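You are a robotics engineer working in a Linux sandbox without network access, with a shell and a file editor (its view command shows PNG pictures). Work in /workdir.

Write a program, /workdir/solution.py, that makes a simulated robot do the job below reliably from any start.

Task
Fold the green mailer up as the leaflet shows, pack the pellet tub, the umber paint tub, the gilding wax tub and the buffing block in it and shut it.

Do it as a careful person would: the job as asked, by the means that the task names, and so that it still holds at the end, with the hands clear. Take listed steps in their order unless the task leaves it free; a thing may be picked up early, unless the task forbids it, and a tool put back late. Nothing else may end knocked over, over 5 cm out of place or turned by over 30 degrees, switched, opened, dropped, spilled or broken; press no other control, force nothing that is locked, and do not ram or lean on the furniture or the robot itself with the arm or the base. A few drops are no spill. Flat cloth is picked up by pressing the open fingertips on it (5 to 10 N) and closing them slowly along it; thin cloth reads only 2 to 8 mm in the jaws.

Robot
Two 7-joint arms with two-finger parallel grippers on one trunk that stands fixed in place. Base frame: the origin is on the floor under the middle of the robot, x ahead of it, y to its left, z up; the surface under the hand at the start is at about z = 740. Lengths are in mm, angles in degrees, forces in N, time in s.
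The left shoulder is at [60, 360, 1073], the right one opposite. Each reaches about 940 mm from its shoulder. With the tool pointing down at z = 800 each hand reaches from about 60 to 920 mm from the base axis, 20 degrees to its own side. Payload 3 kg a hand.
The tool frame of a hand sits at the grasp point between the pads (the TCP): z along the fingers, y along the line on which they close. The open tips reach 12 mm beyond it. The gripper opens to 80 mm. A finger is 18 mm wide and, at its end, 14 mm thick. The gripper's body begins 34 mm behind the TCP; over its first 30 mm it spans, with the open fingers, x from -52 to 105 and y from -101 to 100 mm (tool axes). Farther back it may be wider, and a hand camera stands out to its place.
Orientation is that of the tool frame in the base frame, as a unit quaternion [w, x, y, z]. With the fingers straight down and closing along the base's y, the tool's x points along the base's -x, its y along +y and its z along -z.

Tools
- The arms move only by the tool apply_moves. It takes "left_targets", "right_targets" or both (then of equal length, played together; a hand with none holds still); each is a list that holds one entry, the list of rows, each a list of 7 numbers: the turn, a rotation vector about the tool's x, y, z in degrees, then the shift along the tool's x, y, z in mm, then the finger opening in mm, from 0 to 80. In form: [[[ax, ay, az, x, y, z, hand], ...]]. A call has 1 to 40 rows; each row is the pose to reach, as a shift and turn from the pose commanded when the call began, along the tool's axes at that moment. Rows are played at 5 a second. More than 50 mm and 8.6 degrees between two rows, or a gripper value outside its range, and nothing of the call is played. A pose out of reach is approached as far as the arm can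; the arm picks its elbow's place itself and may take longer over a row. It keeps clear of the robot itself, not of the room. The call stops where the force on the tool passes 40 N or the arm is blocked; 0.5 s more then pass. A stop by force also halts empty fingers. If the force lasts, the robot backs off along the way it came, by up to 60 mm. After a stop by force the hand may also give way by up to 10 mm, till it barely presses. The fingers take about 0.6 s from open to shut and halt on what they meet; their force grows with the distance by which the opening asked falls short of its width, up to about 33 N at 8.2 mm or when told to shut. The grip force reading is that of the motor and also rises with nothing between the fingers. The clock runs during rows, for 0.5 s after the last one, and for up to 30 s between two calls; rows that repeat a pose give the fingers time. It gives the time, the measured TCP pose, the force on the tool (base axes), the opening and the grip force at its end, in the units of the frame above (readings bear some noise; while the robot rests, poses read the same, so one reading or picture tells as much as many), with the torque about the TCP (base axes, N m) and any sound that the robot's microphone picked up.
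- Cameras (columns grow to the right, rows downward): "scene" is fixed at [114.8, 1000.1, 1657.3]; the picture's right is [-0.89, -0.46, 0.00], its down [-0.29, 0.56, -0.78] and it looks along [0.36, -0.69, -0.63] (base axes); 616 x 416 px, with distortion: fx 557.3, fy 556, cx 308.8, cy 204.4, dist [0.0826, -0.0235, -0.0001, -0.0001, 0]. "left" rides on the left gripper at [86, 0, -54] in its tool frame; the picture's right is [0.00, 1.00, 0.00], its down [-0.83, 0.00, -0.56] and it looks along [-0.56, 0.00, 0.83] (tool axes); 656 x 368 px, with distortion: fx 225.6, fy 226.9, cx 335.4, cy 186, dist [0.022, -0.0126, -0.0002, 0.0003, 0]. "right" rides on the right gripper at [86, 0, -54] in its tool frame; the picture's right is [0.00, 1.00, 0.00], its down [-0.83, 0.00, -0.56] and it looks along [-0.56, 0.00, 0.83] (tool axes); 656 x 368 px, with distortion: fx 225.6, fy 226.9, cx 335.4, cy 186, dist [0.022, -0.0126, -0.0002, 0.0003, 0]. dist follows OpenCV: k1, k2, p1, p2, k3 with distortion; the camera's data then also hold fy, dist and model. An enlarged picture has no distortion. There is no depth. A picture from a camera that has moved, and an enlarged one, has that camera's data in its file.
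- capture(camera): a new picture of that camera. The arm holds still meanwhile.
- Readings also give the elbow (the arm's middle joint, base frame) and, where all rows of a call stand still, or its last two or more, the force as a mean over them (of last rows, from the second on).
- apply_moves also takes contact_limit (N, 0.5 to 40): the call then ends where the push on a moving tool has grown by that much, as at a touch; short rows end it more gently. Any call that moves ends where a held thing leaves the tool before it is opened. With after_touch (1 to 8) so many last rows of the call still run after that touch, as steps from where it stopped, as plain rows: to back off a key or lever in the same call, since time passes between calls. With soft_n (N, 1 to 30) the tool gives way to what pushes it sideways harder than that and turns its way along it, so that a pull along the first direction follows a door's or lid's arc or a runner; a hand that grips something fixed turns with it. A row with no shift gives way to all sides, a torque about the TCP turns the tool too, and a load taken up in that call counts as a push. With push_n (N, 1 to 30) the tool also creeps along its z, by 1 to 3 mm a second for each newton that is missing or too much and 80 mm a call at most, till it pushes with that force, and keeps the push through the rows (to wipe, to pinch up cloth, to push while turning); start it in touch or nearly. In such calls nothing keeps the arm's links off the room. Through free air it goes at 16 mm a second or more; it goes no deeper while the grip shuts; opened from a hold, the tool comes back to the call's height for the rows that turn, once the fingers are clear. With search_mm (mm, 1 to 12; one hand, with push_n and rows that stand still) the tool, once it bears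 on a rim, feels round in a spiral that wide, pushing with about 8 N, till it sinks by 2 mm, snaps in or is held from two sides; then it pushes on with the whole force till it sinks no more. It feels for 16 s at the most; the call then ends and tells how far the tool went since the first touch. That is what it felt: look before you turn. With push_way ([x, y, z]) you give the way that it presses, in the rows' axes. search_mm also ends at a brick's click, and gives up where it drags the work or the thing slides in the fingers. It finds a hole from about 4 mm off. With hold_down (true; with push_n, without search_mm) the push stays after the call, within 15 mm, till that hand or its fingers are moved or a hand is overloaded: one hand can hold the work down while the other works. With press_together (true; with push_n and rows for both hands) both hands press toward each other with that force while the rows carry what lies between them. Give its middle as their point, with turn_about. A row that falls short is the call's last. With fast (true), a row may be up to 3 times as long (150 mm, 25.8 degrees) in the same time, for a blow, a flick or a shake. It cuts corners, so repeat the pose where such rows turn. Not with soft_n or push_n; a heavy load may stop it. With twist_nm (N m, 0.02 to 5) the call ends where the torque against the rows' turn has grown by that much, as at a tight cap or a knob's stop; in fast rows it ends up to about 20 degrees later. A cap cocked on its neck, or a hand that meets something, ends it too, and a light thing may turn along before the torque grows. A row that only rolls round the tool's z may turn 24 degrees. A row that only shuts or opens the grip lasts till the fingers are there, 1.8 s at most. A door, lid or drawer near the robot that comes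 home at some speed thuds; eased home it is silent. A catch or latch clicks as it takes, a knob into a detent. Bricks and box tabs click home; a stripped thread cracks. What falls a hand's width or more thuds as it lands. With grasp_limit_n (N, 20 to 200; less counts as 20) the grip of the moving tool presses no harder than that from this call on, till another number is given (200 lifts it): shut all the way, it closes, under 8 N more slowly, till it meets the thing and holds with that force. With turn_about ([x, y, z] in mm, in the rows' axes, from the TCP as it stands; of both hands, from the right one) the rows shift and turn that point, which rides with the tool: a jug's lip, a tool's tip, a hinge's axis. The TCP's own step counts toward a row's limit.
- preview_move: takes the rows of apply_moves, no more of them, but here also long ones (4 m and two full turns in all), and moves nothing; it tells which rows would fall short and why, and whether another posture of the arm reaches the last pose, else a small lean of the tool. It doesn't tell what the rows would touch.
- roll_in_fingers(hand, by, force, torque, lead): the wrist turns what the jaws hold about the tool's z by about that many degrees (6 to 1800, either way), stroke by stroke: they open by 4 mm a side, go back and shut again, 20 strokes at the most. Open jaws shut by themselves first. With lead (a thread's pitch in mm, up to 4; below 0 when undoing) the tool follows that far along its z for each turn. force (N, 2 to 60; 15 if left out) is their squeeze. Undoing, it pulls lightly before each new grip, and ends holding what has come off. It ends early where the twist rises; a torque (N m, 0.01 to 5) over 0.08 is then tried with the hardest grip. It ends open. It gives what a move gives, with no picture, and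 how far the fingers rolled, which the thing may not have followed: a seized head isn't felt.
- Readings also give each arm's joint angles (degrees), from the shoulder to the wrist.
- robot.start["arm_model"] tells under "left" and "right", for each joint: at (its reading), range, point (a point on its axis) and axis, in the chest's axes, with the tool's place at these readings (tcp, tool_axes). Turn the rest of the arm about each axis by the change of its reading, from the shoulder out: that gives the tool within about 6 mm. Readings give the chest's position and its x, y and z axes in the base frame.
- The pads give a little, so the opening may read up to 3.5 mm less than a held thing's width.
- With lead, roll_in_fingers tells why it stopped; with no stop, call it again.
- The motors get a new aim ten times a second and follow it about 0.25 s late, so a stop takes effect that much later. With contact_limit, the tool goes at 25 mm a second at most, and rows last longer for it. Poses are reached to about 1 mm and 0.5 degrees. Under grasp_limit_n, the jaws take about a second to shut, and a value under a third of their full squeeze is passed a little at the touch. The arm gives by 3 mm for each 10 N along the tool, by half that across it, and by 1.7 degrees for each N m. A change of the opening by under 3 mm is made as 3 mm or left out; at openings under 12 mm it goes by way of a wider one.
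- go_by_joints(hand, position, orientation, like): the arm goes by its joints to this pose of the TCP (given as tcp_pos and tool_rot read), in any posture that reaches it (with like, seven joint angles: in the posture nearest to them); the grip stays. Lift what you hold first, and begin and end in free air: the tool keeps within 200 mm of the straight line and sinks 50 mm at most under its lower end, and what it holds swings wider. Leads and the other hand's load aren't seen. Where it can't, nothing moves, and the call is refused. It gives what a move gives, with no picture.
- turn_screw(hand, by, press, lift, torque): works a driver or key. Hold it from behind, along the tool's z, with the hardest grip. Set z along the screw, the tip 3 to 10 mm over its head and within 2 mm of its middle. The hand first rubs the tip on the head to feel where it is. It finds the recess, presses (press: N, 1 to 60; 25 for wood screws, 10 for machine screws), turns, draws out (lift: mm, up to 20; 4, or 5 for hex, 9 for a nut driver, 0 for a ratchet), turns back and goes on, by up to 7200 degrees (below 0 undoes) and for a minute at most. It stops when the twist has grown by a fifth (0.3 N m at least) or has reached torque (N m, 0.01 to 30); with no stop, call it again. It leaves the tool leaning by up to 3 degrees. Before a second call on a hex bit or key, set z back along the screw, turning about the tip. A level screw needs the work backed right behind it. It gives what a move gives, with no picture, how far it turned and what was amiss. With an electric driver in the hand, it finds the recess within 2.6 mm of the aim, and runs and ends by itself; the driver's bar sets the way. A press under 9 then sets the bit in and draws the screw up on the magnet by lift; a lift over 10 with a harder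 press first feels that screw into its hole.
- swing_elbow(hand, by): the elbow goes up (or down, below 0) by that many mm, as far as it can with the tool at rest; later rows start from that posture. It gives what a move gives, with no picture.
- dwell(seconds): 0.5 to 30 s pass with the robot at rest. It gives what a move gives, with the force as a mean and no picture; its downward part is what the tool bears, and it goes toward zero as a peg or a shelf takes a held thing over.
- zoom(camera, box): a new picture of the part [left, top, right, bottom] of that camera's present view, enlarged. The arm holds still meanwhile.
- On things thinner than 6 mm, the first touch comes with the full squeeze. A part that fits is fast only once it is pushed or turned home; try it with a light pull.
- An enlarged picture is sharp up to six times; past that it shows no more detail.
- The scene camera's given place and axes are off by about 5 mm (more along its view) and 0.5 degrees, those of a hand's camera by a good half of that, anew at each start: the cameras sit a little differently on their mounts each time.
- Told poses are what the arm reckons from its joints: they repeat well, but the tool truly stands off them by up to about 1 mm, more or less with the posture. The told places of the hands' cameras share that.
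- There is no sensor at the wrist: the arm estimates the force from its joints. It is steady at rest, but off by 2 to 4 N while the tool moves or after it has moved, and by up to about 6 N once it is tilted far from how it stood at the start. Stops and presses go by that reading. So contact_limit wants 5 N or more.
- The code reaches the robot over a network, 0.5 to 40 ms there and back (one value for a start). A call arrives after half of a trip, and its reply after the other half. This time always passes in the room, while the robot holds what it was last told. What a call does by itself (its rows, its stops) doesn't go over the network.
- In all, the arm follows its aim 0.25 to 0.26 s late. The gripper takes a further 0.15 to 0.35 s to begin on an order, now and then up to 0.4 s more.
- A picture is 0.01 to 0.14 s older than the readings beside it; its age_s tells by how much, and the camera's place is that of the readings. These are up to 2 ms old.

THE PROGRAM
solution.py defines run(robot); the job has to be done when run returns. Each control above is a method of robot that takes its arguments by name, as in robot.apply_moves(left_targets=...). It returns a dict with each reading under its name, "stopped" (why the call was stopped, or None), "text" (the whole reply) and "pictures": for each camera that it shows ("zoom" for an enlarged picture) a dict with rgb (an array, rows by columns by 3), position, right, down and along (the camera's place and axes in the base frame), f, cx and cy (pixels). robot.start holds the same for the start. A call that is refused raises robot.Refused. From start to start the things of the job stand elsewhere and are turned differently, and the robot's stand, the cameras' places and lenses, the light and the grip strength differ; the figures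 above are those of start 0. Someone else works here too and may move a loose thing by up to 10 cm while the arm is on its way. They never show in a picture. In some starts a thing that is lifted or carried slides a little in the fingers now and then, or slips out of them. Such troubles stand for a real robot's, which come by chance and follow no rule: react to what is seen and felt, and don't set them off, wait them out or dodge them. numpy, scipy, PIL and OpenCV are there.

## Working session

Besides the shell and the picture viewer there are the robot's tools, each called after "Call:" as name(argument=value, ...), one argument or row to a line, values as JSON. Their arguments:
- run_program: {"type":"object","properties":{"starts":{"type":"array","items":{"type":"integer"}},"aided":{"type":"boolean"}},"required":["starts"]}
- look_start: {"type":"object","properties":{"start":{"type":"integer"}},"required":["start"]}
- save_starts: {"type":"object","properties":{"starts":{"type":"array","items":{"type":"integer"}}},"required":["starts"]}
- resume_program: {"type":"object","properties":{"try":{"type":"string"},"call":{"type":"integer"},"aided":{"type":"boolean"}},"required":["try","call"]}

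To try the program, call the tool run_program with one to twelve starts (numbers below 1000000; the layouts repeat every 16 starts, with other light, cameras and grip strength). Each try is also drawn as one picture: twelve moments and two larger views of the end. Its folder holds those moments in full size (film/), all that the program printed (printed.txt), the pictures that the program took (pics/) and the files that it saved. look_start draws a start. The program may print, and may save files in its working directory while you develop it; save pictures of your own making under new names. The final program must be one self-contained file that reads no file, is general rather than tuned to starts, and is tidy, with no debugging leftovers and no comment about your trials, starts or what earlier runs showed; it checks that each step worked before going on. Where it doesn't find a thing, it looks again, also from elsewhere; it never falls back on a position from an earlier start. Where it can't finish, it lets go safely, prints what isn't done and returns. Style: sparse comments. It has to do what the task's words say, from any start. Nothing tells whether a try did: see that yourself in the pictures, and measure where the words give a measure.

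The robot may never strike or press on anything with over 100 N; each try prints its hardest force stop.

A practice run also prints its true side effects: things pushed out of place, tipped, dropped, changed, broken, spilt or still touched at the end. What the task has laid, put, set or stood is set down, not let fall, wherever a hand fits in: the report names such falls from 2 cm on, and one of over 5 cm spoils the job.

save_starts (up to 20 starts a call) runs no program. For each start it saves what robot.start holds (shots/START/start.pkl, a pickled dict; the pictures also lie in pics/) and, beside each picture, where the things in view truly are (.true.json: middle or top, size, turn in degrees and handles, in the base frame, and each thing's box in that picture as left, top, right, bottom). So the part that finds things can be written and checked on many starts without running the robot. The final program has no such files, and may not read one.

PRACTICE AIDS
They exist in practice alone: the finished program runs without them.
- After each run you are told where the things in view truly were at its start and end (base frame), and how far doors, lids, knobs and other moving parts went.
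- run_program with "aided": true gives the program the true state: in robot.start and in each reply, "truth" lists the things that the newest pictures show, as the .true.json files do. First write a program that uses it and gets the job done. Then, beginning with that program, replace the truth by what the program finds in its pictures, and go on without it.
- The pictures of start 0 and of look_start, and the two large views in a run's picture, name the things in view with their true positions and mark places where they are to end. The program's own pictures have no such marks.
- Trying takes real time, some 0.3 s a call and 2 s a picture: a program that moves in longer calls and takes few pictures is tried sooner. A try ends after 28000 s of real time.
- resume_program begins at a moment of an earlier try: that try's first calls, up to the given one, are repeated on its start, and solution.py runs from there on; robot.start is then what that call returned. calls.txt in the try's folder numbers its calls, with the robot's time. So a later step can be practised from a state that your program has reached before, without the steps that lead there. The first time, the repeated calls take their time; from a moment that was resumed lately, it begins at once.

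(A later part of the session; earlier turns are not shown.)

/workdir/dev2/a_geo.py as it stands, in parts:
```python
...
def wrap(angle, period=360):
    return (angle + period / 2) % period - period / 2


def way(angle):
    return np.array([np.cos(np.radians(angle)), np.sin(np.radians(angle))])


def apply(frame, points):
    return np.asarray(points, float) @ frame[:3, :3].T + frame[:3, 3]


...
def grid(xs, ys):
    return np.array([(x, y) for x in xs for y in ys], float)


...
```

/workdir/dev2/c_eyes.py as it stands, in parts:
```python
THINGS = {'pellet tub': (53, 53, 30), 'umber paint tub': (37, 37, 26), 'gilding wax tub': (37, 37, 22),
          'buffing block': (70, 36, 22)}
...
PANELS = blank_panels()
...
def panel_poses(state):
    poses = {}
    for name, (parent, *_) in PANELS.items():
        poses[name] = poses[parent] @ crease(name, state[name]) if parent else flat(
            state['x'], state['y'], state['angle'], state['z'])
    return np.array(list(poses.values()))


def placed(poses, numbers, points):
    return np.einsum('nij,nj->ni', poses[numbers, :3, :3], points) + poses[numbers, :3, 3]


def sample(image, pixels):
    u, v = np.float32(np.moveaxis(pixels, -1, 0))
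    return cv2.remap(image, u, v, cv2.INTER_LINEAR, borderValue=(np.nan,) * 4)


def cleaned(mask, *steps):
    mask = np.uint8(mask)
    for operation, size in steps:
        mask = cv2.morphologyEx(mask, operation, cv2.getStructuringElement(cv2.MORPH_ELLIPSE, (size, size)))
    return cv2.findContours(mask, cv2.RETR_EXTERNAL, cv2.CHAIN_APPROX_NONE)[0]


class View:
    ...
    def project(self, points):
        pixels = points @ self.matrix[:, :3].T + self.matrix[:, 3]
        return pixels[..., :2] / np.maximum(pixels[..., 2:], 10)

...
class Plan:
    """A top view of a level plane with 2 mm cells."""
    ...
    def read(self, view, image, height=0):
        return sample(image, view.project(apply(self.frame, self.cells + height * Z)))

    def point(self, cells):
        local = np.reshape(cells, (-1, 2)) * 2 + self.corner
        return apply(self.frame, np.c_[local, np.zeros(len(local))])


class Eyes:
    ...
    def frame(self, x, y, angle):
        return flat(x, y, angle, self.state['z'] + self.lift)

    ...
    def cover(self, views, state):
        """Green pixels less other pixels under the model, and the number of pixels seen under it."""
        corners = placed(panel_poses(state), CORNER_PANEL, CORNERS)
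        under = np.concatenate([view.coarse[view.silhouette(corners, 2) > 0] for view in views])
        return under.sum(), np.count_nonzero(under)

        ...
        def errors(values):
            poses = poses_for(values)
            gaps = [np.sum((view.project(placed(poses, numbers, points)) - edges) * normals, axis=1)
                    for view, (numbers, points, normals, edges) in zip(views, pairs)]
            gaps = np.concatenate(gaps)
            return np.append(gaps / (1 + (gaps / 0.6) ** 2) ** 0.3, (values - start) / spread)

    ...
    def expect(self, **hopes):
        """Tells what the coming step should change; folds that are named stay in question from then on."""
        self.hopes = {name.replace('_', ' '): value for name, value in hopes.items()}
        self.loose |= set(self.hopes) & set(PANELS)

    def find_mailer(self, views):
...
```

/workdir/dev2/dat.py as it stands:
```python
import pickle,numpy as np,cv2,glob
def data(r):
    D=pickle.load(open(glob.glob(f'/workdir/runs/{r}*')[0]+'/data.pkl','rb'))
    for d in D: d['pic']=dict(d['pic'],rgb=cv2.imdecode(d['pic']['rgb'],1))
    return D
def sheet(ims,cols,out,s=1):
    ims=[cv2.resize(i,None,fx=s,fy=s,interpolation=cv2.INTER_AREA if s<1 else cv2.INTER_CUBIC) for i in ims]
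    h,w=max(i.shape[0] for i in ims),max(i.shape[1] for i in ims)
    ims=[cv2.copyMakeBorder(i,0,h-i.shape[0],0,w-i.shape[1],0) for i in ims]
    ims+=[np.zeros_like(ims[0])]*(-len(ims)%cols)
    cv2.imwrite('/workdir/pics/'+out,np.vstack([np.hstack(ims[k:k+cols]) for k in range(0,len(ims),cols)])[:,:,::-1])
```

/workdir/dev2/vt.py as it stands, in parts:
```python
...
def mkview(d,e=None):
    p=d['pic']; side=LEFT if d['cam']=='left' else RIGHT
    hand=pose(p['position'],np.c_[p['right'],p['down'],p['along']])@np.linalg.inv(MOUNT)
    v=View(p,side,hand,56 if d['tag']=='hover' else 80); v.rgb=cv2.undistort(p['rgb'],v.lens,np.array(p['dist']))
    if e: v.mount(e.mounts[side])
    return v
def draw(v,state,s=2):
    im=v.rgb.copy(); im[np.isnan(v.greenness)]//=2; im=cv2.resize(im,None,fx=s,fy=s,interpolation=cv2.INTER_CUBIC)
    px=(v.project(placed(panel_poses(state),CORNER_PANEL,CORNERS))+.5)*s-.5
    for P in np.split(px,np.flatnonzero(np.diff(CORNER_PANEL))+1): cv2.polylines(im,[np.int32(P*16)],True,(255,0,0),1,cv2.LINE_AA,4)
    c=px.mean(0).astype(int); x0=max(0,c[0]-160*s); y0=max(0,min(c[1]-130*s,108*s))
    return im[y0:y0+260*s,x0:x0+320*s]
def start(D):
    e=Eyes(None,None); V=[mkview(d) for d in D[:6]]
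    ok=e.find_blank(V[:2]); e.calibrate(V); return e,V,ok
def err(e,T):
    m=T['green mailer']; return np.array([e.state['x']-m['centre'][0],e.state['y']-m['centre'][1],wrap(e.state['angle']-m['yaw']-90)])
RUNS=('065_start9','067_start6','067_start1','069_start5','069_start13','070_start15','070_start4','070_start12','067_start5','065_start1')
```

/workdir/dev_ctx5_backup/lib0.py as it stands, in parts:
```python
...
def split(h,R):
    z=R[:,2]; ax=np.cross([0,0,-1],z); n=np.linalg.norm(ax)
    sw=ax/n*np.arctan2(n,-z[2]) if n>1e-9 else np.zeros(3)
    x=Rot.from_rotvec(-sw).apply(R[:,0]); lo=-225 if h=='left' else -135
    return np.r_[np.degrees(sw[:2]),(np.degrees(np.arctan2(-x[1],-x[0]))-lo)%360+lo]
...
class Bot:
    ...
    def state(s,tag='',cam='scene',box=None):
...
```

```bash
cd /workdir && cat > /tmp/t3.py <<'E'
exec(open('/workdir/dev2/vt.py').read())
names=[n for n in PANELS if n!='floor']
ab=lambda n:''.join(w[0] for w in n.split()).upper()
REST={'front wall':73,'back wall':75,'ear':79,'outer wall':46,'lid wing':95,'tuck flap':62,'lid':50}
def tr(T): 
    m=T['green mailer']; s={n:T.get('green mailer '+n,{}).get('now',0) for n in names}; s.update(x=m['centre'][0],y=m['centre'][1],angle=m['yaw']+90); return s
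def hopes(a,b,e):
    h={}
    if np.hypot(a['x']-b['x'],a['y']-b['y'])>25 or abs(wrap(a['angle']-b['angle']))>10: h.update(x=b['x']+5,y=b['y']-4,angle=e.state['angle']+wrap(b['angle']-e.state['angle'])+2)
    for n in names:
        if b[n]-a[n]>20 and 'top' not in n and 'inner' not in n:
            h[n]=[v for k,v in REST.items() if n.endswith(k)][0]
    if b['lid']>80 and a['lid']<80: h.update({'lid':91,'tuck flap':88})
    for s in ('left ','right '):
        if b[s+'wall top']>60>a[s+'wall top']:
            h.pop(s+'outer wall',None)
            fix={s+'outer wall':89.5,s+'front ear':89.5,s+'back ear':89.5,s+'wall top':85,s+'inner wall':95}
            e.state.update(fix); e.loose-=set(fix); h.update({'front wall':89,'back wall':89})
    return h
for r in sys.argv[1:]:
    D=data(r); e,V,ok=start(D); print(r,' '.join('%4s'%ab(n) for n in names)); a=tr(D[5]['truth']); ims=[]
    for i,d in enumerate(D):
        if d['tag'] in('mailer','held') and d['cam']=='right':
            b=tr(d['truth']); V=[mkview(x,e) for x in (D[i-1:i+1] if d['tag']=='mailer' else [d])]
            t=time.time(); e.expect(**hopes(a,b,e)); ok=e.find_mailer(V); a=b
            c=e.cover(V,e.state)
            print('%2d %-6s '%(i,d['tag']),' '.join('%4.0f'%(e.state[n]-b[n]) if n in e.loose else '   .' for n in names),err(e,d['truth']),ok,'%.2f'%(c[0]/c[1]),len(e.errors),'%.2f %.1fs'%(e.errors.std(),time.time()-t))
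            ims+=[draw(v,e.state) for v in V]
    pickle.dump(ims,open('/tmp/ims_%s.pkl'%r,'wb'))
E
python3 /tmp/t3.py 065_start9 069_start13
```

```text
065_start9   FW   BW    L   TF  LFE  LBE  LOW  LWT  LIW  LLW  RFE  RBE  ROW  RWT  RIW  RLW
13 mailer     .    .    .    .    .    .    .    .    .    .    .    .    .    .    .    . [-0.   0.7  0.6] True 0.85 399 0.36 0.0s
15 mailer     .    .    .    .    .    .    .    .    .    .    .    .    .    .    .    . [-1.   0.4  0.6] True 0.85 434 0.40 0.1s
17 mailer     0    .    .    .    .    .    .    .    .    .    .    .    .    .    .    . [ 0.3  0.7 -0.1] True 0.83 411 0.40 0.1s
19 mailer    -0    1    .    .    .    .    .    .    .    .    .    .    .    .    .    . [0.7 0.6 0. ] True 0.80 335 0.40 0.1s
21 mailer    -0   -0    .    .    .    .    .    .    .    .    .    .    .    .    .    . [1.  0.2 0.1] True 0.81 340 0.38 0.1s
23 mailer    -0    3    .    .   -1    1    .    .    .    .    .    .    .    .    .    . [0.9 1.1 0.1] True 0.79 352 0.38 0.2s
25 mailer    -0   -0    .    .    0    3    .    .    .    .    0    4    .    .    .    . [-0.   1.4 -0. ] True 0.78 361 0.39 0.2s
27 mailer    -0   -0    .    .    2    1    .    .    .    .   -0   -8    1    .    .    . [ 0.2  0.7 -0. ] True 0.77 372 0.39 0.3s
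29 mailer     0   -0    .    .   15   12    .    .    .    .    .    .    .    .    .    . [0.5 0.7 0. ] True 0.75 482 0.47 0.1s
31 mailer     1    0    .    .   -6   -0  -42    .    .    .    .    .    .    .    .    . [2.5 0.1 0.2] True 0.75 466 0.54 0.3s
33 mailer     1    2    .    .    .    .    .    .    .    .    .    .    .    .    .    . [ 2.3  0.5 -0. ] True 0.79 493 0.48 0.1s
37 mailer     1    2    .    .    .    .    .    .    .    .    .    .    .    .    .    . [ 2.3  0.5 -0.1] True 0.80 479 0.48 0.1s
41 mailer     1    1    .    .    .    .    .    .    .    .    .    .    .    .    .    . [ 3.   0.5 -0.4] True 0.66 478 0.49 0.1s
45 mailer     1    1    .    .    .    .    .    .    .    .    .    .    .    .    .    . [ 3.7  0.6 -0.1] True 0.60 462 0.48 0.1s
49 mailer     1    1    .    .    .    .    .    .    .    .    .    .    .    .    .    . [ 3.7  0.6 -0.1] False 0.52 482 0.48 0.1s
53 mailer     1    1    .    .    .    .    .    .    .    .    .    .    .    .    .    . [ 3.7  0.6 -0.1] False 0.35 488 0.48 0.1s
55 mailer     1    0    .    .    .    .    .    .    .    .    .    .    .    .    .  -96 [ 3.7  0.6 -0.1] False 0.28 481 0.48 0.1s
57 mailer     1    0    .    .    .    .    .    .    .  -96    .    .    .    .    .  -96 [ 3.7  0.6 -0.1] False 0.21 503 0.50 0.2s
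59 mailer    -2   -1    2   -2    .    .    .    .    .  -70    .    .    .    .    .  -70 [0.  0.7 0.2] True 0.65 492 0.51 0.4s
61 mailer    -1    1   -1   -1    .    .    .    .    .  -22    .    .    .    .    .  -23 [ 1.3  1.7 -0. ] True 0.65 660 0.48 0.3s
069_start13   FW   BW    L   TF  LFE  LBE  LOW  LWT  LIW  LLW  RFE  RBE  ROW  RWT  RIW  RLW
15 mailer     .    .    .    .    .    .    .    .    .    .    .    .    .    .    .    . [-0.4 -0.4 -0.1] True 0.85 414 0.28 0.0s
17 mailer     .    .    .    .    .    .    .    .    .    .    .    .    .    .    .    . [ 0.1 -0.2 -0.3] True 0.85 406 0.29 0.1s
19 mailer     .    .    .    .    .    .    .    .    .    .    .    .    .    .    .    . [-0.4 -0.5  0.3] True 0.87 437 0.31 0.1s
21 mailer     1    .    .    .    .    .    .    .    .    .    .    .    .    .    .    . [-0.5 -0.5 -0.5] True 0.84 409 0.32 0.1s
23 mailer    -0    1    .    .    .    .    .    .    .    .    .    .    .    .    .    . [ 0.9 -0.2  0.1] True 0.83 338 0.36 0.1s
25 mailer     1    2    .    .    .    .    .    .    .    .    .    .    .    .    .    . [ 4.6 -0.3 -0.5] True 0.86 310 0.48 0.1s
27 mailer    -0    0    .    .   -2    2    .    .    .    .    .    .    .    .    .    . [ 0.6 -0.  -0.3] True 0.80 358 0.36 0.2s
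29 mailer    -0   -0    .    .   -1    2    .    .    .    .   -0    3    .    .    .    . [ 0.3 -0.1 -0.2] True 0.80 379 0.40 0.3s
31 mailer    -1    1    .    .   -1    2    .    .    .    .    1   -8    1    .    .    . [1. 0. 0.] True 0.79 380 0.40 0.3s
32 held       3   -1    .    .    1    1    .    .    .    .    2   -8   -4    .    .    . [-1.5  0.1  0.2] True 0.75 201 0.47 0.1s
34 mailer     1   -0    .    .    9    7    .    .    .    .    .    .    .    .    .    . [ 0.3 -0.5 -0.3] True 0.78 484 0.46 0.2s
36 mailer    -1    1    .    .   -7   -0    1    .    .    .    .    .    .    .    .    . [ 2.4 -0.4 -0. ] True 0.78 446 0.54 0.2s
38 mailer     2    1    .    .    .    .    .    .    .    .    .    .    .    .    .    . [ 3.2 -0.4 -0.1] True 0.83 481 0.49 0.1s
42 mailer    -2    1    .    .    .    .    .    .    .    .    .    .    .    .    .    . [ 2.7 -0.6 -0.1] True 0.83 493 0.49 0.1s
46 mailer     0    0    .    .    .    .    .    .    .    .    .    .    .    .    .    . [ 2.9  0.1 -0.5] True 0.66 460 0.49 0.1s
50 mailer     1    1    .    .    .    .    .    .    .    .    .    .    .    .    .    . [ 4.  -1.  -0.6] True 0.60 448 0.52 0.1s
54 mailer     1    1    .    .    .    .    .    .    .    .    .    .    .    .    .    . [ 4.  -1.  -0.6] False 0.54 471 0.48 0.1s
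58 mailer     1    1    .    .    .    .    .    .    .    .    .    .    .    .    .    . [ 4.  -1.  -0.6] False 0.37 477 0.51 0.1s
60 mailer    -3    1    .    .    .    .    .    .    .    .    .    .    .    .    .  -96 [ 4.   1.  -0.6] False 0.28 453 0.50 0.1s
62 mailer    -1    1    .    .    .    .    .    .    .  -94    .    .    .    .    .  -96 [ 3.   0.  -0.6] False 0.21 473 0.50 0.2s
64 mailer    -1    2    .  -64    .    .    .    .    .  -94    .    .    .    .    .  -96 [ 3.   1.  -0.6] False 0.19 455 0.50 0.2s
66 mailer    -0   -2    2   -2    .    .    .    .    .  -68    .    .    .    .    .  -71 [ 0.1 -0.1 -0.4] True 0.68 494 0.53 0.4s
68 mailer     1    2   -4   -2    .    .    .    .    .  -22    .    .    .    .    .  -24 [ 1.7 -0.9 -0.4] True 0.67 660 0.46 0.3s
```

```bash
cd /workdir && cat > /tmp/t4.py <<'E'
exec(open('/tmp/t3.py').read().split('for r in sys.argv')[0])
r=sys.argv[1]; D=data(r); e,V,ok=start(D); ims=[]
def crop(v,state,s=4,w=160,h=130):
    im=cv2.resize(v.rgb,None,fx=s,fy=s,interpolation=cv2.INTER_CUBIC)
    px=(v.project(placed(panel_poses(state),CORNER_PANEL,CORNERS))+.5)*s-.5
    for P in np.split(px,np.flatnonzero(np.diff(CORNER_PANEL))+1): cv2.polylines(im,[np.int32(P*16)],True,(255,0,0),1,cv2.LINE_AA,4)
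    c=((px.min(0)+px.max(0))/2).astype(int); x0=max(0,c[0]-w*s//2); y0=max(0,c[1]-h*s//2)
    return im[y0:y0+h*s,x0:x0+w*s]
for i in map(int,sys.argv[2:]):
    st={**e.state,**tr(D[i]['truth'])}
    ims+=[crop(mkview(x,e),st,4,200,170) for x in D[i-1:i+1]]
sheet(ims,2,'m1.png')
E
python3 /tmp/t4.py 069_start13 38
```

```text
(no output)
```

View /workdir/pics/m1.png

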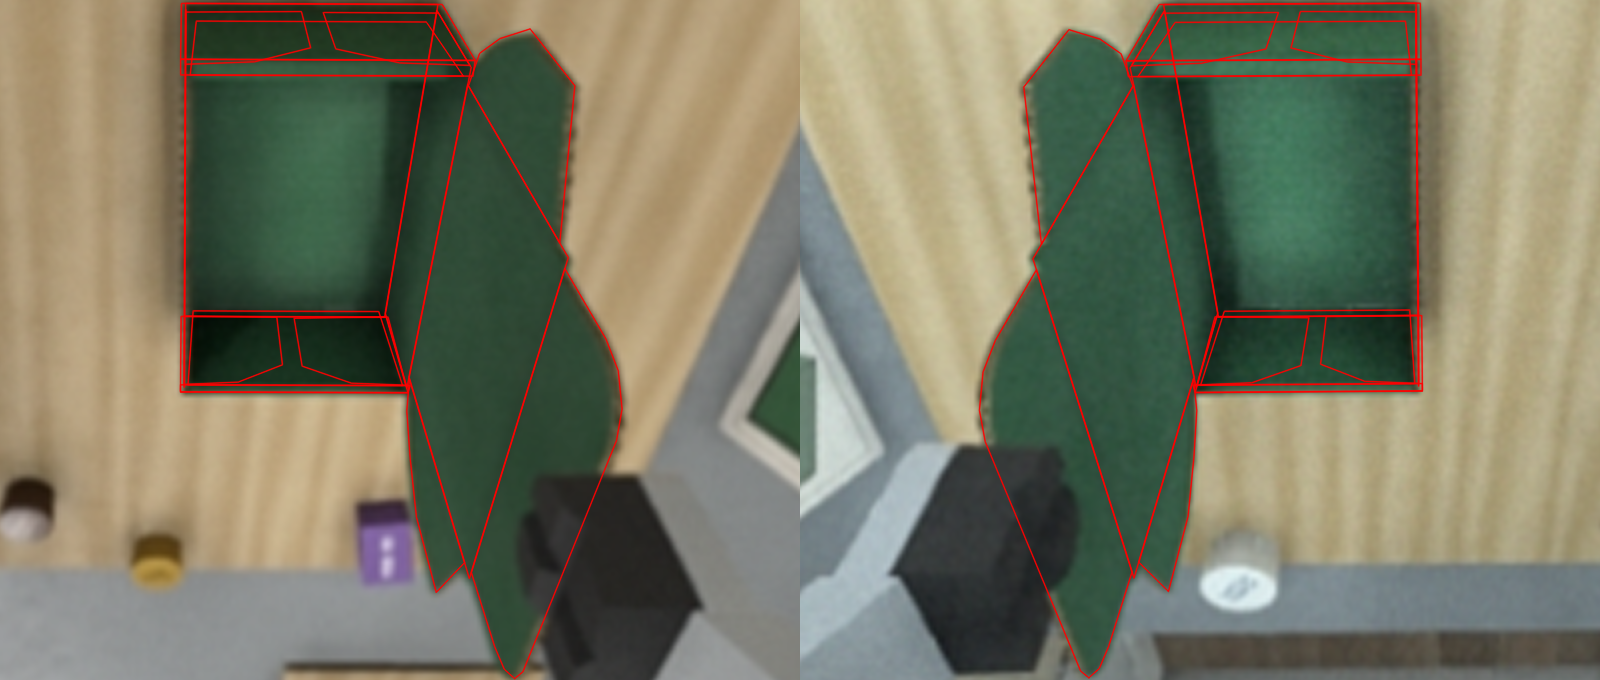

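```bash
cd /workdir && python3 /tmp/t4.py 065_start9 31 59 && python3 -c "
import cv2; i=cv2.imread('pics/m1.png'); cv2.imwrite('pics/m1.png',cv2.resize(i,None,fx=.7,fy=.7,interpolation=cv2.INTER_AREA))"
```

```text
(no output)
```

View /workdir/pics/m1.png

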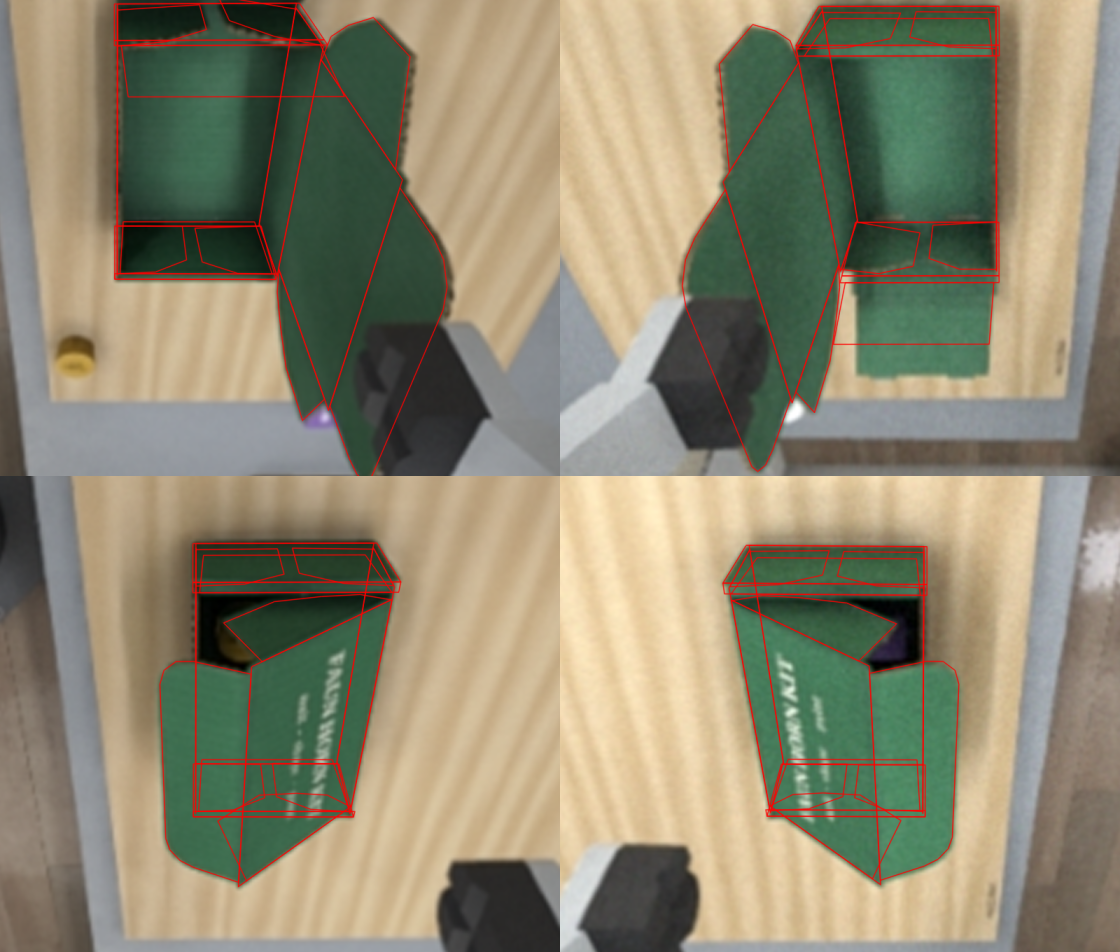

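```bash
cd /workdir && cat > /tmp/t5.py <<'E'
exec(open('/workdir/dev2/vt.py').read())
ims=[]
for r in RUNS:
    D=data(r)
    for i,d in enumerate(D):
        if d['tag']=='hover':
            v=mkview(d); im=v.rgb.copy(); im[np.isnan(v.greenness)]//=2
            ims.append(im[100:230,270:400])
print(len(ims)); sheet(ims,10,'m1.png',1.1)
E
python3 /tmp/t5.py
```

```text
42
```

View /workdir/pics/m1.png

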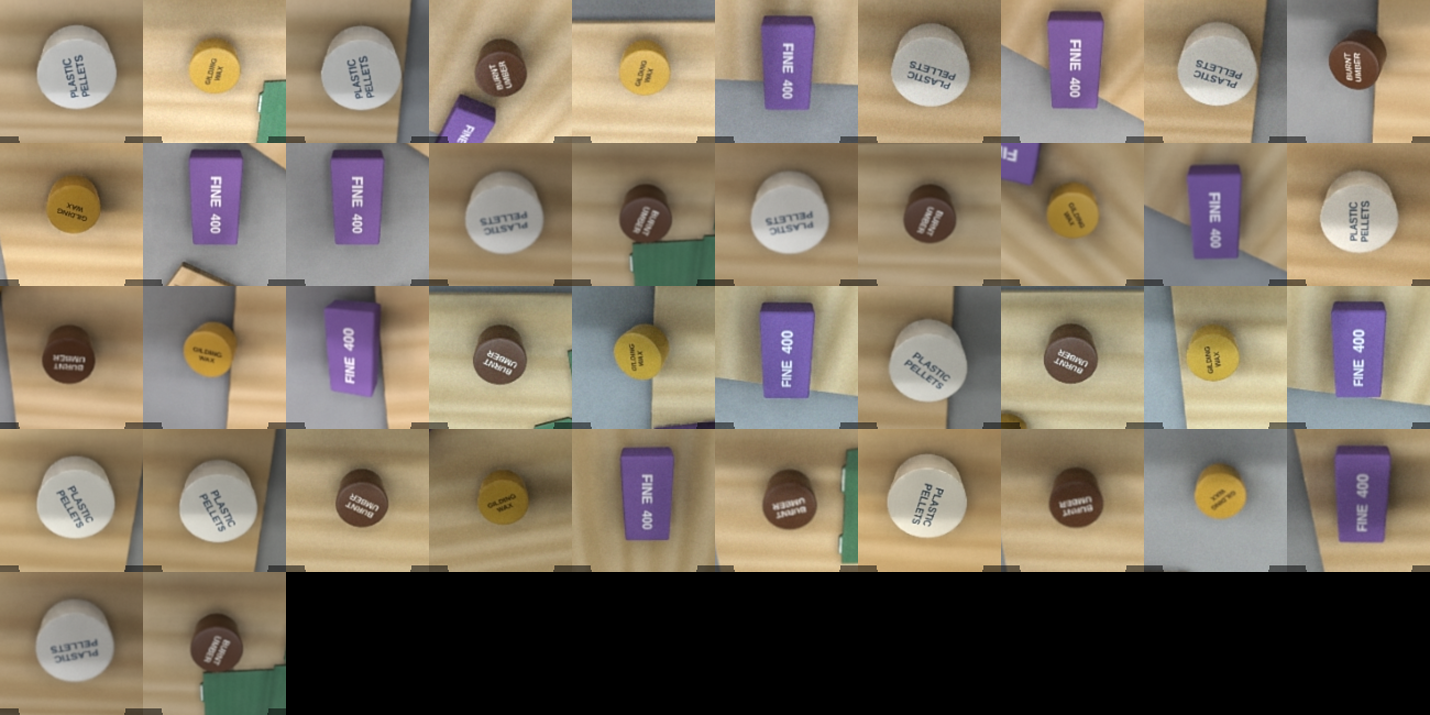

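```bash
cd /workdir && cat > /tmp/t6.py <<'E'
exec(open('/workdir/dev2/vt.py').read())
import warnings; warnings.simplefilter('ignore')
ims=[]
for r in RUNS[:8]:
    D=data(r); e,V,ok=start(D)
    plan=Plan(e.frame(0,0,0),150,1050,-600,700)
    ring=apply(e.mailer,np.c_[grid(range(-110,280,6),range(-260,261,6)),np.zeros(65*87)])
    T=[]
    for v in V:
        px=v.project(ring)[None]; t=sample(v.tone,px)[0]; g=sample(v.green,px)[0]
        w=np.nanmedian(t[g<-.9],axis=0); v.wood=w
        T.append(plan.read(v,v.tone)-w)
    print(r,[np.round(v.wood,2).tolist() for v in V])
    M=np.nanmedian(T,axis=0)
    rgb=np.nanmedian([plan.read(v,np.where(np.isnan(v.tone),np.nan,v.rgb).astype(np.float32),-9) for v in V],axis=0)
    ims.append(np.uint8(np.nan_to_num(rgb)))
    ims.append(np.uint8(np.clip(np.nan_to_num(M)*(250,250,120)+128,0,255)))
sheet(ims,8,'m1.png',.45)
E
python3 /tmp/t6.py; cat dev/lay.py | head -30; python3 dev/lay.py | cut -c1-230 | head -40
```

```text
065_start9 [[0.11999999731779099, -0.2199999988079071, 5.070000171661377], [0.10999999940395355, -0.2199999988079071, 5.300000190734863], [0.11999999731779099, -0.2199999988079071, 5.150000095367432], [0.10999999940395355, -0.2199999988079071, 5.119999885559082], [0.11999999731779099, -0.2199999988079071, 5.079999923706055], [0.10999999940395355, -0.2199999988079071, 5.25]]
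067_start6 [[0.12999999523162842, -0.25, 5.159999847412109], [0.15000000596046448, -0.27000001072883606, 5.190000057220459], [0.12999999523162842, -0.25, 5.269999980926514], [0.15000000596046448, -0.27000001072883606, 5.25], [0.12999999523162842, -0.25, 5.190000057220459], [0.15000000596046448, -0.27000001072883606, 5.210000038146973]]
067_start1 [[0.12999999523162842, -0.23999999463558197, 5.059999942779541], [0.11999999731779099, -0.23999999463558197, 4.980000019073486], [0.12999999523162842, -0.23999999463558197, 5.070000171661377], [0.11999999731779099, -0.23999999463558197, 4.989999771118164], [0.12999999523162842, -0.25, 5.099999904632568], [0.11999999731779099, -0.23999999463558197, 4.980000019073486]]
069_start5 [[0.15000000596046448, -0.27000001072883606, 5.139999866485596], [0.15000000596046448, -0.25, 5.03000020980835], [0.15000000596046448, -0.25999999046325684, 5.079999923706055], [0.15000000596046448, -0.23999999463558197, 5.110000133514404], [0.1599999964237213, -0.27000001072883606, 5.019999980926514], [0.1599999964237213, -0.23999999463558197, 5.150000095367432]]
069_start13 [[0.12999999523162842, -0.25999999046325684, 5.0], [0.05000000074505806, -0.2199999988079071, 5.019999980926514], [0.12999999523162842, -0.25, 5.03000020980835], [0.05000000074505806, -0.20999999344348907, 5.130000114440918], [0.11999999731779099, -0.25, 5.019999980926514], [0.05000000074505806, -0.2199999988079071, 5.070000171661377]]
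070_start15 [[0.14000000059604645, -0.2800000011920929, 5.079999923706055], [0.11999999731779099, -0.2800000011920929, 5.059999942779541], [0.14000000059604645, -0.27000001072883606, 5.070000171661377], [0.11999999731779099, -0.2800000011920929, 5.03000020980835], [0.14000000059604645, -0.2800000011920929, 5.150000095367432], [0.11999999731779099, -0.27000001072883606, 5.119999885559082]]
070_start4 [[0.15000000596046448, -0.3100000023841858, 5.21999979019165], [0.12999999523162842, -0.27000001072883606, 5.21999979019165], [0.15000000596046448, -0.30000001192092896, 5.239999771118164], [0.11999999731779099, -0.27000001072883606, 5.159999847412109], [0.15000000596046448, -0.3100000023841858, 5.230000019073486], [0.12999999523162842, -0.27000001072883606, 5.150000095367432]]
070_start12 [[0.14000000059604645, -0.23999999463558197, 5.289999961853027], [0.11999999731779099, -0.25, 5.320000171661377], [0.12999999523162842, -0.23000000417232513, 5.309999942779541], [0.11999999731779099, -0.25, 5.289999961853027], [0.14000000059604645, -0.23999999463558197, 5.130000114440918], [0.11999999731779099, -0.25, 5.179999828338623]]
import json,glob,numpy as np,cv2
def truth(s):
    d={}
    for f in sorted(glob.glob(f'/workdir/shots/{s}/pics/*.true.json')):
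        j=json.load(open(f)); j=j if isinstance(j,list) else j.get('things',j)
        for t in j: d[t['name']]=t
    return d
half=[(-117,0),(-117,95),(-115,95),(-113,124),(-100,149),(-61,149),(-61,163),(-54,219),(54,219),(61,163),(61,149),(100,149),(113,124),(115,95),(118,87),(124,105),(142,120),(167,135.5),(208,135.5),(224,87),(231,82.5),(263,82.5),(283,62),(283,0)]
OUT=np.array(half+[(x,-y) for x,y in half[::-1]],float)
def rect(c,s,a):
    a=np.radians(a);R=np.array([[np.cos(a),-np.sin(a)],[np.sin(a),np.cos(a)]])
    return np.array([(-1,-1),(1,-1),(1,1),(-1,1)])*np.array(s[:2])/2@R.T+c[:2]
if __name__=='__main__':
    ims=[]
    for s in range(16):
        d=truth(s); im=np.full((260,400,3),255,np.uint8)
        px=lambda P: np.int32(np.c_[200-(np.atleast_2d(P)[:,1]-50)*.29,260-(np.atleast_2d(P)[:,0]-230)*.29])
        m=d['green mailer']
        if 'packing board' not in d: d['packing board']=dict(centre=[m['centre'][0]+91,m['centre'][1],744],size=[700,460,9],yaw=-90,guess=1)
        a=np.radians(m['yaw']+90); R=np.array([[np.cos(a),-np.sin(a)],[np.sin(a),np.cos(a)]])
        for n,t in d.items():
            if 'mailer' in n or t['centre'][2]<735: continue
            col={'pellet tub':(0,0,255),'umber paint tub':(0,70,140),'gilding wax tub':(0,200,255),'buffing block':(200,0,200)}.get(n,(140,140,140))
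            cv2.polylines(im,[px(rect(np.array(t['centre']),t['size'],t['yaw']))],True,col,1 if col[0]==140 else 2)
        cv2.polylines(im,[px(OUT@R.T+m['centre'][:2])],True,(0,130,0),1)
        cv2.putText(im,str(s),(5,20),0,.6,(0,0,0),1); cv2.rectangle(im,(0,0),(399,259),(0,0,0),1); ims.append(im)
        B=d['packing board']; rel=lambda n: (np.round(np.array(d[n]['centre'][:2])-[B['centre'][0]-146,B['centre'][1]]).astype(int).tolist(),d[n]['tilt']) if n in d else None
        print(s,'?'*B.get('guess',0),B['centre'],B['yaw']+90,'M',rel('green mailer')[0],m['yaw']+90,*[rel(n) for n in('pellet tub','umber paint tub','gilding wax tub','buffing block')])
    cv2.imwrite('/workdir/pics/lay.png',np.vstack([np.hstack(ims[i:i+4]) for i in range(0,16,4)]))
0 ? [627.0, 149.0, 744] 0 M [55, 0] 0.0 ([203, 325], 0) ([122, -361], 21) ([-11, -331], 0) ([220, -223], 0)
1  [580.0, 191.0, 744.0] -1.0 M [55, 1] -1.0 ([199, 268], 0) ([-38, -204], 0) ([175, -249], 0) ([179, -324], 0)
2 ? [579.0, 25.0, 744] 0 M [55, 0] 0.0 ([173, 293], 0) ([179, -330], 0) ([245, -258], 0) ([157, -237], 0)
3  [583.0, 139.0, 744.0] 1.0 M [54, -2] 1.0 ([170, 320], 0) ([103, -394], 0) ([155, -332], 0) ([76, -291], 0)
4  [641.0, 73.0, 744.0] 0.0 M [35, -19] 5.0 ([166, 239], 0) ([32, -282], 0) ([57, -439], 0) ([230, -307], 0)
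5  [687.0, 20.0, 744.0] 1.0 M [142, -44] 127.0 ([123, 273], 0) ([202, -299], 0) ([152, -365], 17) ([24, -371], 17)
6  [530.0, -25.0, 744.0] 0.0 M [55, 0] 0.0 ([179, 260], 0) ([7, -362], 20) ([227, -286], 0) ([154, -328], 0)
7  [636.0, 123.0, 744.0] -1.0 M [23, 17] -1.0 ([149, 300], 0) ([130, -361], 20) ([35, -283], 0) ([170, -209], 0)
8  [580.0, 75.0, 744.0] 0.0 M [72, 32] -11.0 ([240, 230], 0) ([45, -257], 0) ([118, -372], 0) ([160, -242], 0)
9  [639.0, 166.0, 744.0] 1.0 M [55, -2] 1.0 ([206, 281], 0) ([197, -248], 0) ([-13, -265], 0) ([203, -327], 0)
10 ? [630.0, 25.0, 744] 0 M [55, 0] 0.0 ([215, 227], 0) ([4, -347], 0) ([237, -178], 0) ([108, -313], 0)
11  [676.0, -20.0, 744.0] 0.0 M [55, 0] 0.0 ([224, 224], 0) ([231, -333], 0) ([-11, -360], 21) ([83, -353], 13)
12 ? [709.0, 157.0, 744] 0 M [55, 0] 20.0 ([117, 302], 0) ([-27, -384], 0) ([176, -255], 0) ([155, -320], 0)
13  [548.0, 51.0, 744.0] 0.0 M [146, -44] 110.0 ([189, 332], 0) ([-45, -223], 0) ([73, -359], 23) ([173, -311], 0)
14 ? [593.0, 77.0, 744] 0 M [55, 0] 0.0 ([199, 265], 0) ([21, -326], 0) ([183, -274], 0) ([187, -359], 17)
15 ? [568.0, 193.0, 744] 0 M [55, 0] -3.0 ([200, 247], 0) ([12, -266], 0) ([230, -212], 0) ([153, -282], 0)
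```

View /workdir/pics/m1.png

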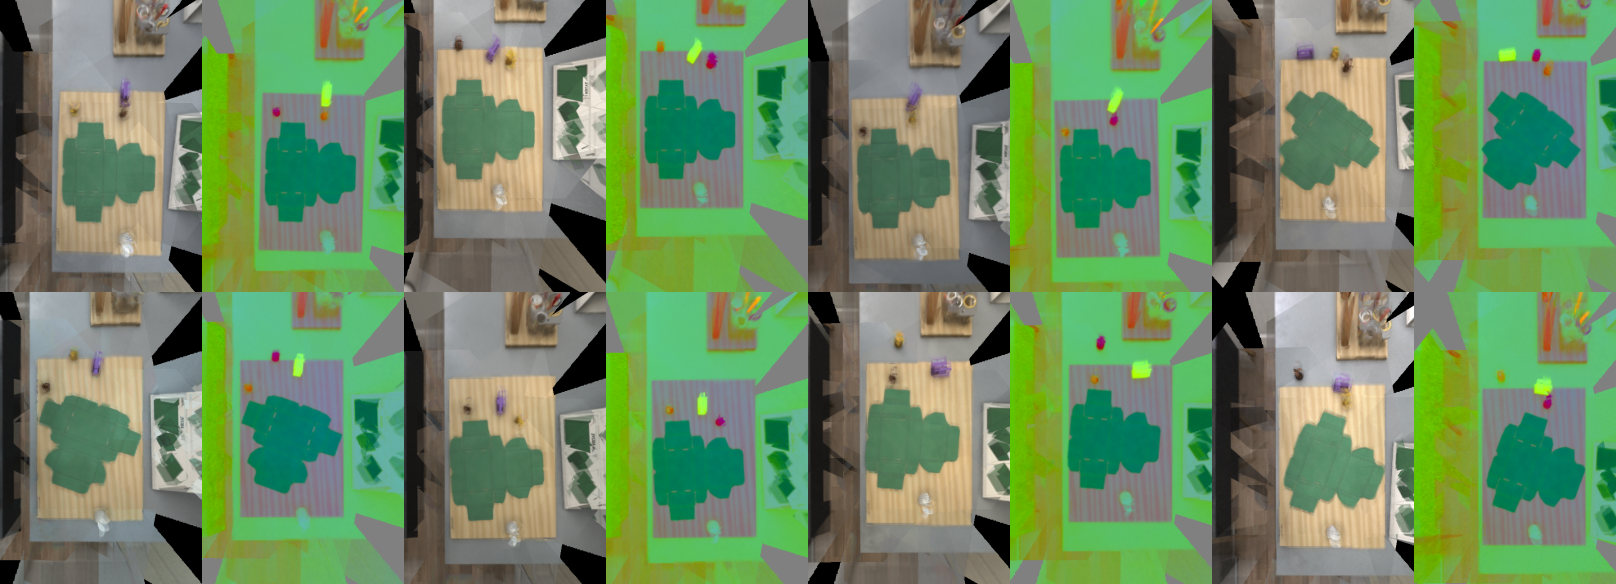

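```bash
cd /workdir && cat > /tmp/t6.py <<'E'
exec(open('/workdir/dev2/vt.py').read())
import warnings; warnings.simplefilter('ignore')
np.set_printoptions(precision=2,suppress=True,linewidth=220)
for r in RUNS:
    D=data(r); e,V,ok=start(D)
    plan=Plan(e.frame(0,0,0),150,1100,-650,800)
    ring=apply(e.mailer,np.c_[grid(range(-110,280,6),range(-260,261,6)),np.zeros(65*87)])
    T=[]
    for v in V:
        px=v.project(ring)[None]; t=sample(v.tone,px)[0]; g=sample(v.green,px)[0]
        v.wood=np.nanmedian(t[g<-.9],axis=0)
        T.append(plan.read(v,v.tone)-v.wood)
    a,b,l=np.moveaxis(np.nanmedian(T,axis=0),-1,0)
    blob=max(cleaned(((abs(b)<0.14)&(l>-.45))|(a<-.35)&(b<.3),(cv2.MORPH_CLOSE,3),(cv2.MORPH_OPEN,41)),key=cv2.contourArea)
    c,s,ang=cv2.minAreaRect(np.float32(plan.point(blob[:,0])[:,:2]))
    if abs(wrap(ang,180))>45: s=s[::-1]
    ang=wrap(ang,90); B=D[-1]['truth'].get('packing board',{})
    print(r,np.round(c,1),np.round(s),round(ang,1),B.get('centre'),B.get('yaw'),B.get('size'))
    board=e.frame(*c,ang)
    p=Plan(board,-s[0]/2-40,-s[0]/2+6,-250,250)
    P=np.array([np.nanmedian(p.read(v,v.tone,-9)-v.wood,axis=0) for v in V])
    M=np.nanmedian(P,axis=0); print(' b',np.int32(M[:,1]*100)); print(' l',np.int32(M[:,2]*100))
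    if r in('070_start12',):
        for q in P: print('   ',np.int32(np.nan_to_num(q[:,2])*100))
E
python3 /tmp/t6.py
```

```text
065_start9 [639.  166.7] [461. 701.] 1.5 [640.0, 166.0, 744.0] -89.0 [700.0, 460.0, 9.0]
 b [ 9  9 10 11 13 16 20 23 24 24 24 25 25 24 24 24 23 20 15  9  3  0 -1]
 l [-57 -57 -57 -58 -57 -52 -42 -25 -21 -18 -18 -17 -18 -19 -20 -22 -23 -23 -19 -12  -8  -6  -5]
067_start6 [530. -25.] [460. 698.] 0.0 [530.0, -25.0, 744.0] -90.0 [700.0, 460.0, 9.0]
 b [11 11 11 11 11 11 11 12 13 15 19 22 24 24 25 24 23 19 13  6  1  0 -2]
 l [-65 -64 -63 -63 -63 -63 -62 -63 -64 -63 -55 -36 -30 -29 -28 -27 -28 -27 -23 -16 -13 -13 -13]
067_start1 [580.4 191.7] [461. 703.] -1.0 [581.0, 191.0, 744.0] -91.0 [700.0, 460.0, 9.0]
 b [12 12 12 12 12 11 11 11 14 16 20 23 25 25 25 25 25 21 16  9  3  0 -1]
 l [-59 -59 -60 -59 -58 -58 -58 -57 -55 -51 -44 -39 -35 -32 -29 -28 -28 -28 -23 -15  -9  -8  -7]
069_start5 [685.2  20.3] [462. 703.] 0.4 [687.0, 20.0, 744.0] -89.0 [700.0, 460.0, 9.0]
 b [ 8  8  8  9  9 10 12 15 18 22 23 24 24 24 23 24 23 22 18 12  6  1 -1]
 l [-55 -54 -55 -56 -57 -56 -53 -46 -38 -25 -19 -15 -14 -15 -16 -18 -18 -18 -17 -11  -4   0   1]
069_start13 [548.  51.] [460. 702.] 0.0 [548.0, 51.0, 744.0] -90.0 [700.0, 460.0, 9.0]
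 b [15 18 21 23 24 24 25 25 25 25 25 25 25 25 25 24 23 18 11  5  0 -1 -3]
 l [-44 -39 -24 -14 -13 -12 -12 -13 -13 -13 -13 -14 -15 -17 -18 -19 -20 -23 -17  -9  -7  -5  -6]
070_start15 [584.6 140. ] [461. 702.] -0.5 [585.0, 142.0, 744.0] -90.0 [700.0, 460.0, 9.0]
 b [14 14 14 14 15 15 17 20 23 25 26 26 26 26 26 26 25 23 17 11  5  1  0]
 l [-63 -64 -58 -59 -60 -62 -61 -51 -38 -28 -25 -25 -24 -25 -26 -25 -27 -28 -25 -22 -23 -12 -10]
070_start4 [638.  72.] [464. 700.] 0.0 [642.0, 73.0, 744.0] -90.0 [700.0, 460.0, 9.0]
 b [13 13 13 13 14 15 19 22 25 25 26 26 26 26 26 26 26 25 24 22 17 10  4]
 l [-62 -63 -64 -64 -64 -60 -51 -37 -27 -24 -23 -22 -23 -24 -25 -25 -25 -26 -27 -27 -27 -23 -31]
070_start12 [682. 175.] [460. 702.] 0.0 [680.0, 175.0, 744.0] -90.0 [700.0, 460.0, 9.0]
 b [13 13 13 13 13 13 13 13 14 15 19 23 24 25 25 25 23 18 11  5  2  0 -1]
 l [-62 -61 -61 -61 -61 -63 -64 -63 -65 -61 -52 -32 -26 -21 -21 -23 -25 -22 -14  -7  -5  -4  -4]
    [-75 -76 -75 -74 -72 -72 -72 -73 -80 -85 -60 -28 -20 -20 -21 -23 -26 -32 -39 -38 -20 -12 -11]
    [-86 -85 -82 -82 -82 -83 -84 -90 -96 -90 -66 -36 -29 -31 -34 -38 -44 -50 -55 -51 -30 -20 -19]
    [-55 -56 -54 -50 -47 -48 -50 -55 -62 -58 -47 -29 -20 -20 -21 -23 -24 -21 -14  -8  -6  -6  -5]
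    [-58 -58 -58 -58 -59 -61 -61 -56 -54 -51 -43 -29 -22 -21 -23 -25 -26 -23 -14  -7  -2  -2  -2]
    [-53 -52 -52 -51 -51 -51 -51 -50 -48 -46 -42 -36 -30 -23 -19 -16 -14 -10  -7  -5  -4  -3  -2]
    [-65 -64 -64 -63 -64 -65 -67 -69 -69 -65 -57 -45 -31 -21 -17 -13  -9  -5  -3  -1  -1  -1  -1]
067_start5 [685.  21.] [462. 702.] 0.0 [687.0, 20.0, 744.0] -89.0 [700.0, 460.0, 9.0]
 b [ 8  8  8  9  9  9 11 14 17 21 23 24 24 24 24 23 23 22 18 12  6  1 -1]
 l [-55 -54 -55 -56 -56 -55 -53 -47 -38 -24 -18 -15 -14 -15 -16 -17 -16 -17 -17 -13  -5   0   1]
065_start1 [580.4 191.8] [461. 703.] -1.0 [581.0, 191.0, 744.0] -91.0 [700.0, 460.0, 9.0]
 b [12 12 12 12 12 11 11 11 13 16 19 23 25 25 25 25 25 21 16  9  4  0 -1]
 l [-59 -59 -60 -59 -58 -58 -58 -57 -56 -52 -44 -40 -35 -32 -29 -28 -28 -28 -24 -16 -10  -8  -7]
```

```bash
cd /workdir
cat > /tmp/t7.py <<'E'
exec(open('/workdir/dev2/vt.py').read())
import warnings,collections; warnings.simplefilter('ignore')
np.set_printoptions(precision=2,suppress=True,linewidth=220)
S=collections.defaultdict(list)
for r in RUNS[:8]:
    D=data(r); e,V,ok=start(D); wood={}
    ring=apply(e.mailer,np.c_[grid(range(-110,280,6),range(-260,261,6)),np.zeros(65*87)])
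    for v in V[:2]:
        px=v.project(ring)[None]; t=sample(v.tone,px)[0]; g=sample(v.green,px)[0]; wood[v.side]=np.nanmedian(t[g<-.9],axis=0)
    for d in D:
        if d['tag'] not in('things','hover','packed'): continue
        v=mkview(d,e); a,b,l=np.moveaxis(v.tone-wood[v.side],-1,0)
        l2=l+0.8*np.clip(b,0,.25)
        u=np.uint8(np.clip(np.nan_to_num(l2,nan=-.2)*80+180,0,255)); lit=(u.astype(float)-cv2.medianBlur(u,151))/80
        F=np.dstack([a,b,l,lit]).astype(np.float32)
        for n,(L,W,H) in THINGS.items():
            t=d['truth'].get(n)
            if not t: continue
            c=np.array(t['centre'],float); P=c+np.array([(*way(k)*W*.38,H/2) for k in range(0,360,20)])
            px=v.project(P)
            if not (20<px[:,0].mean()<636 and 10<px[:,1].mean()<358): continue
            inbox=np.linalg.norm(c[:2]-d['truth']['green mailer']['centre'][:2])<90
            if d['tag']=='packed' and not inbox: continue
            if d['tag']=='hover' and np.linalg.norm(px.mean(0)-(335,165))>40: continue
            if d['tag']=='things' and (c[1]-d['truth']['green mailer']['centre'][1])*v.side<120: continue
            S[n,d['tag']].append(np.nanmedian(sample(F,px[None])[0],axis=0))
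for k in sorted(S):
    A=np.array(S[k]); print(k,len(A),*[np.nanpercentile(A[:,j],(0,10,50,90,100)) for j in range(4)])
E
python3 /tmp/t7.py
```

```text
('buffing block', 'hover') 10 [0.12 0.13 0.13 0.14 0.14] [0.75 0.76 0.77 0.79 0.8 ] [-0.98 -0.76 -0.59 -0.38 -0.38] [-0.5  -0.42 -0.38 -0.33 -0.27]
('buffing block', 'packed') 7 [0.11 0.11 0.12 0.13 0.13] [0.76 0.76 0.78 0.79 0.81] [-0.82 -0.77 -0.63 -0.56 -0.54] [0.45 0.45 0.5  0.52 0.52]
('buffing block', 'things') 22 [0.09 0.11 0.12 0.13 0.13] [0.66 0.68 0.71 0.75 0.76] [-0.49 -0.47 -0.4  -0.19 -0.17] [-0.37 -0.34 -0.31 -0.29 -0.26]
('gilding wax tub', 'hover') 9 [0.08 0.08 0.1  0.11 0.12] [-0.71 -0.69 -0.62 -0.49 -0.45] [-0.41 -0.39 -0.08  0.05  0.16] [-0.28 -0.23 -0.09 -0.02  0.02]
('gilding wax tub', 'packed') 14 [0.07 0.08 0.08 0.09 0.09] [-0.62 -0.61 -0.53 -0.47 -0.45] [-0.88 -0.83 -0.55 -0.26 -0.13] [-0.03 -0.03  0.31  0.51  0.54]
('gilding wax tub', 'things') 22 [-0.02  0.03  0.08  0.09  0.09] [-0.6  -0.59 -0.53 -0.2  -0.03] [-0.23 -0.05  0.06  0.23  0.38] [-0.16 -0.15 -0.06  0.02  0.18]
('pellet tub', 'hover') 11 [-0.13 -0.13 -0.13 -0.12 -0.12] [0.21 0.21 0.21 0.23 0.23] [0.01 0.01 0.12 0.18 0.18] [0.3  0.3  0.34 0.44 0.44]
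('pellet tub', 'packed') 28 [-0.15 -0.15 -0.14 -0.14 -0.13] [0.2  0.21 0.22 0.23 0.24] [-0.19 -0.1   0.09  0.3   0.39] [0.81 0.83 1.08 1.22 1.25]
('pellet tub', 'things') 19 [-0.14 -0.13 -0.13 -0.12 -0.12] [0.22 0.22 0.23 0.24 0.24] [0.23 0.26 0.3  0.38 0.43] [0.49 0.49 0.51 0.56 0.59]
('umber paint tub', 'hover') 10 [0.15 0.17 0.19 0.26 0.27] [-0.11 -0.08  0.01  0.06  0.07] [-1.14 -1.14 -0.91 -0.61 -0.56] [-1.06 -0.96 -0.81 -0.61 -0.61]
('umber paint tub', 'packed') 21 [0.24 0.25 0.27 0.29 0.29] [-0.34 -0.3  -0.25 -0.21 -0.19] [-1.68 -1.59 -1.38 -0.96 -0.91] [-0.76 -0.75 -0.54 -0.25 -0.22]
('umber paint tub', 'things') 21 [-0.09  0.    0.12  0.22  0.24] [-0.06 -0.05  0.09  0.18  0.24] [-0.9  -0.89 -0.61 -0.23  0.24] [-0.9  -0.86 -0.63 -0.16  0.35]
```

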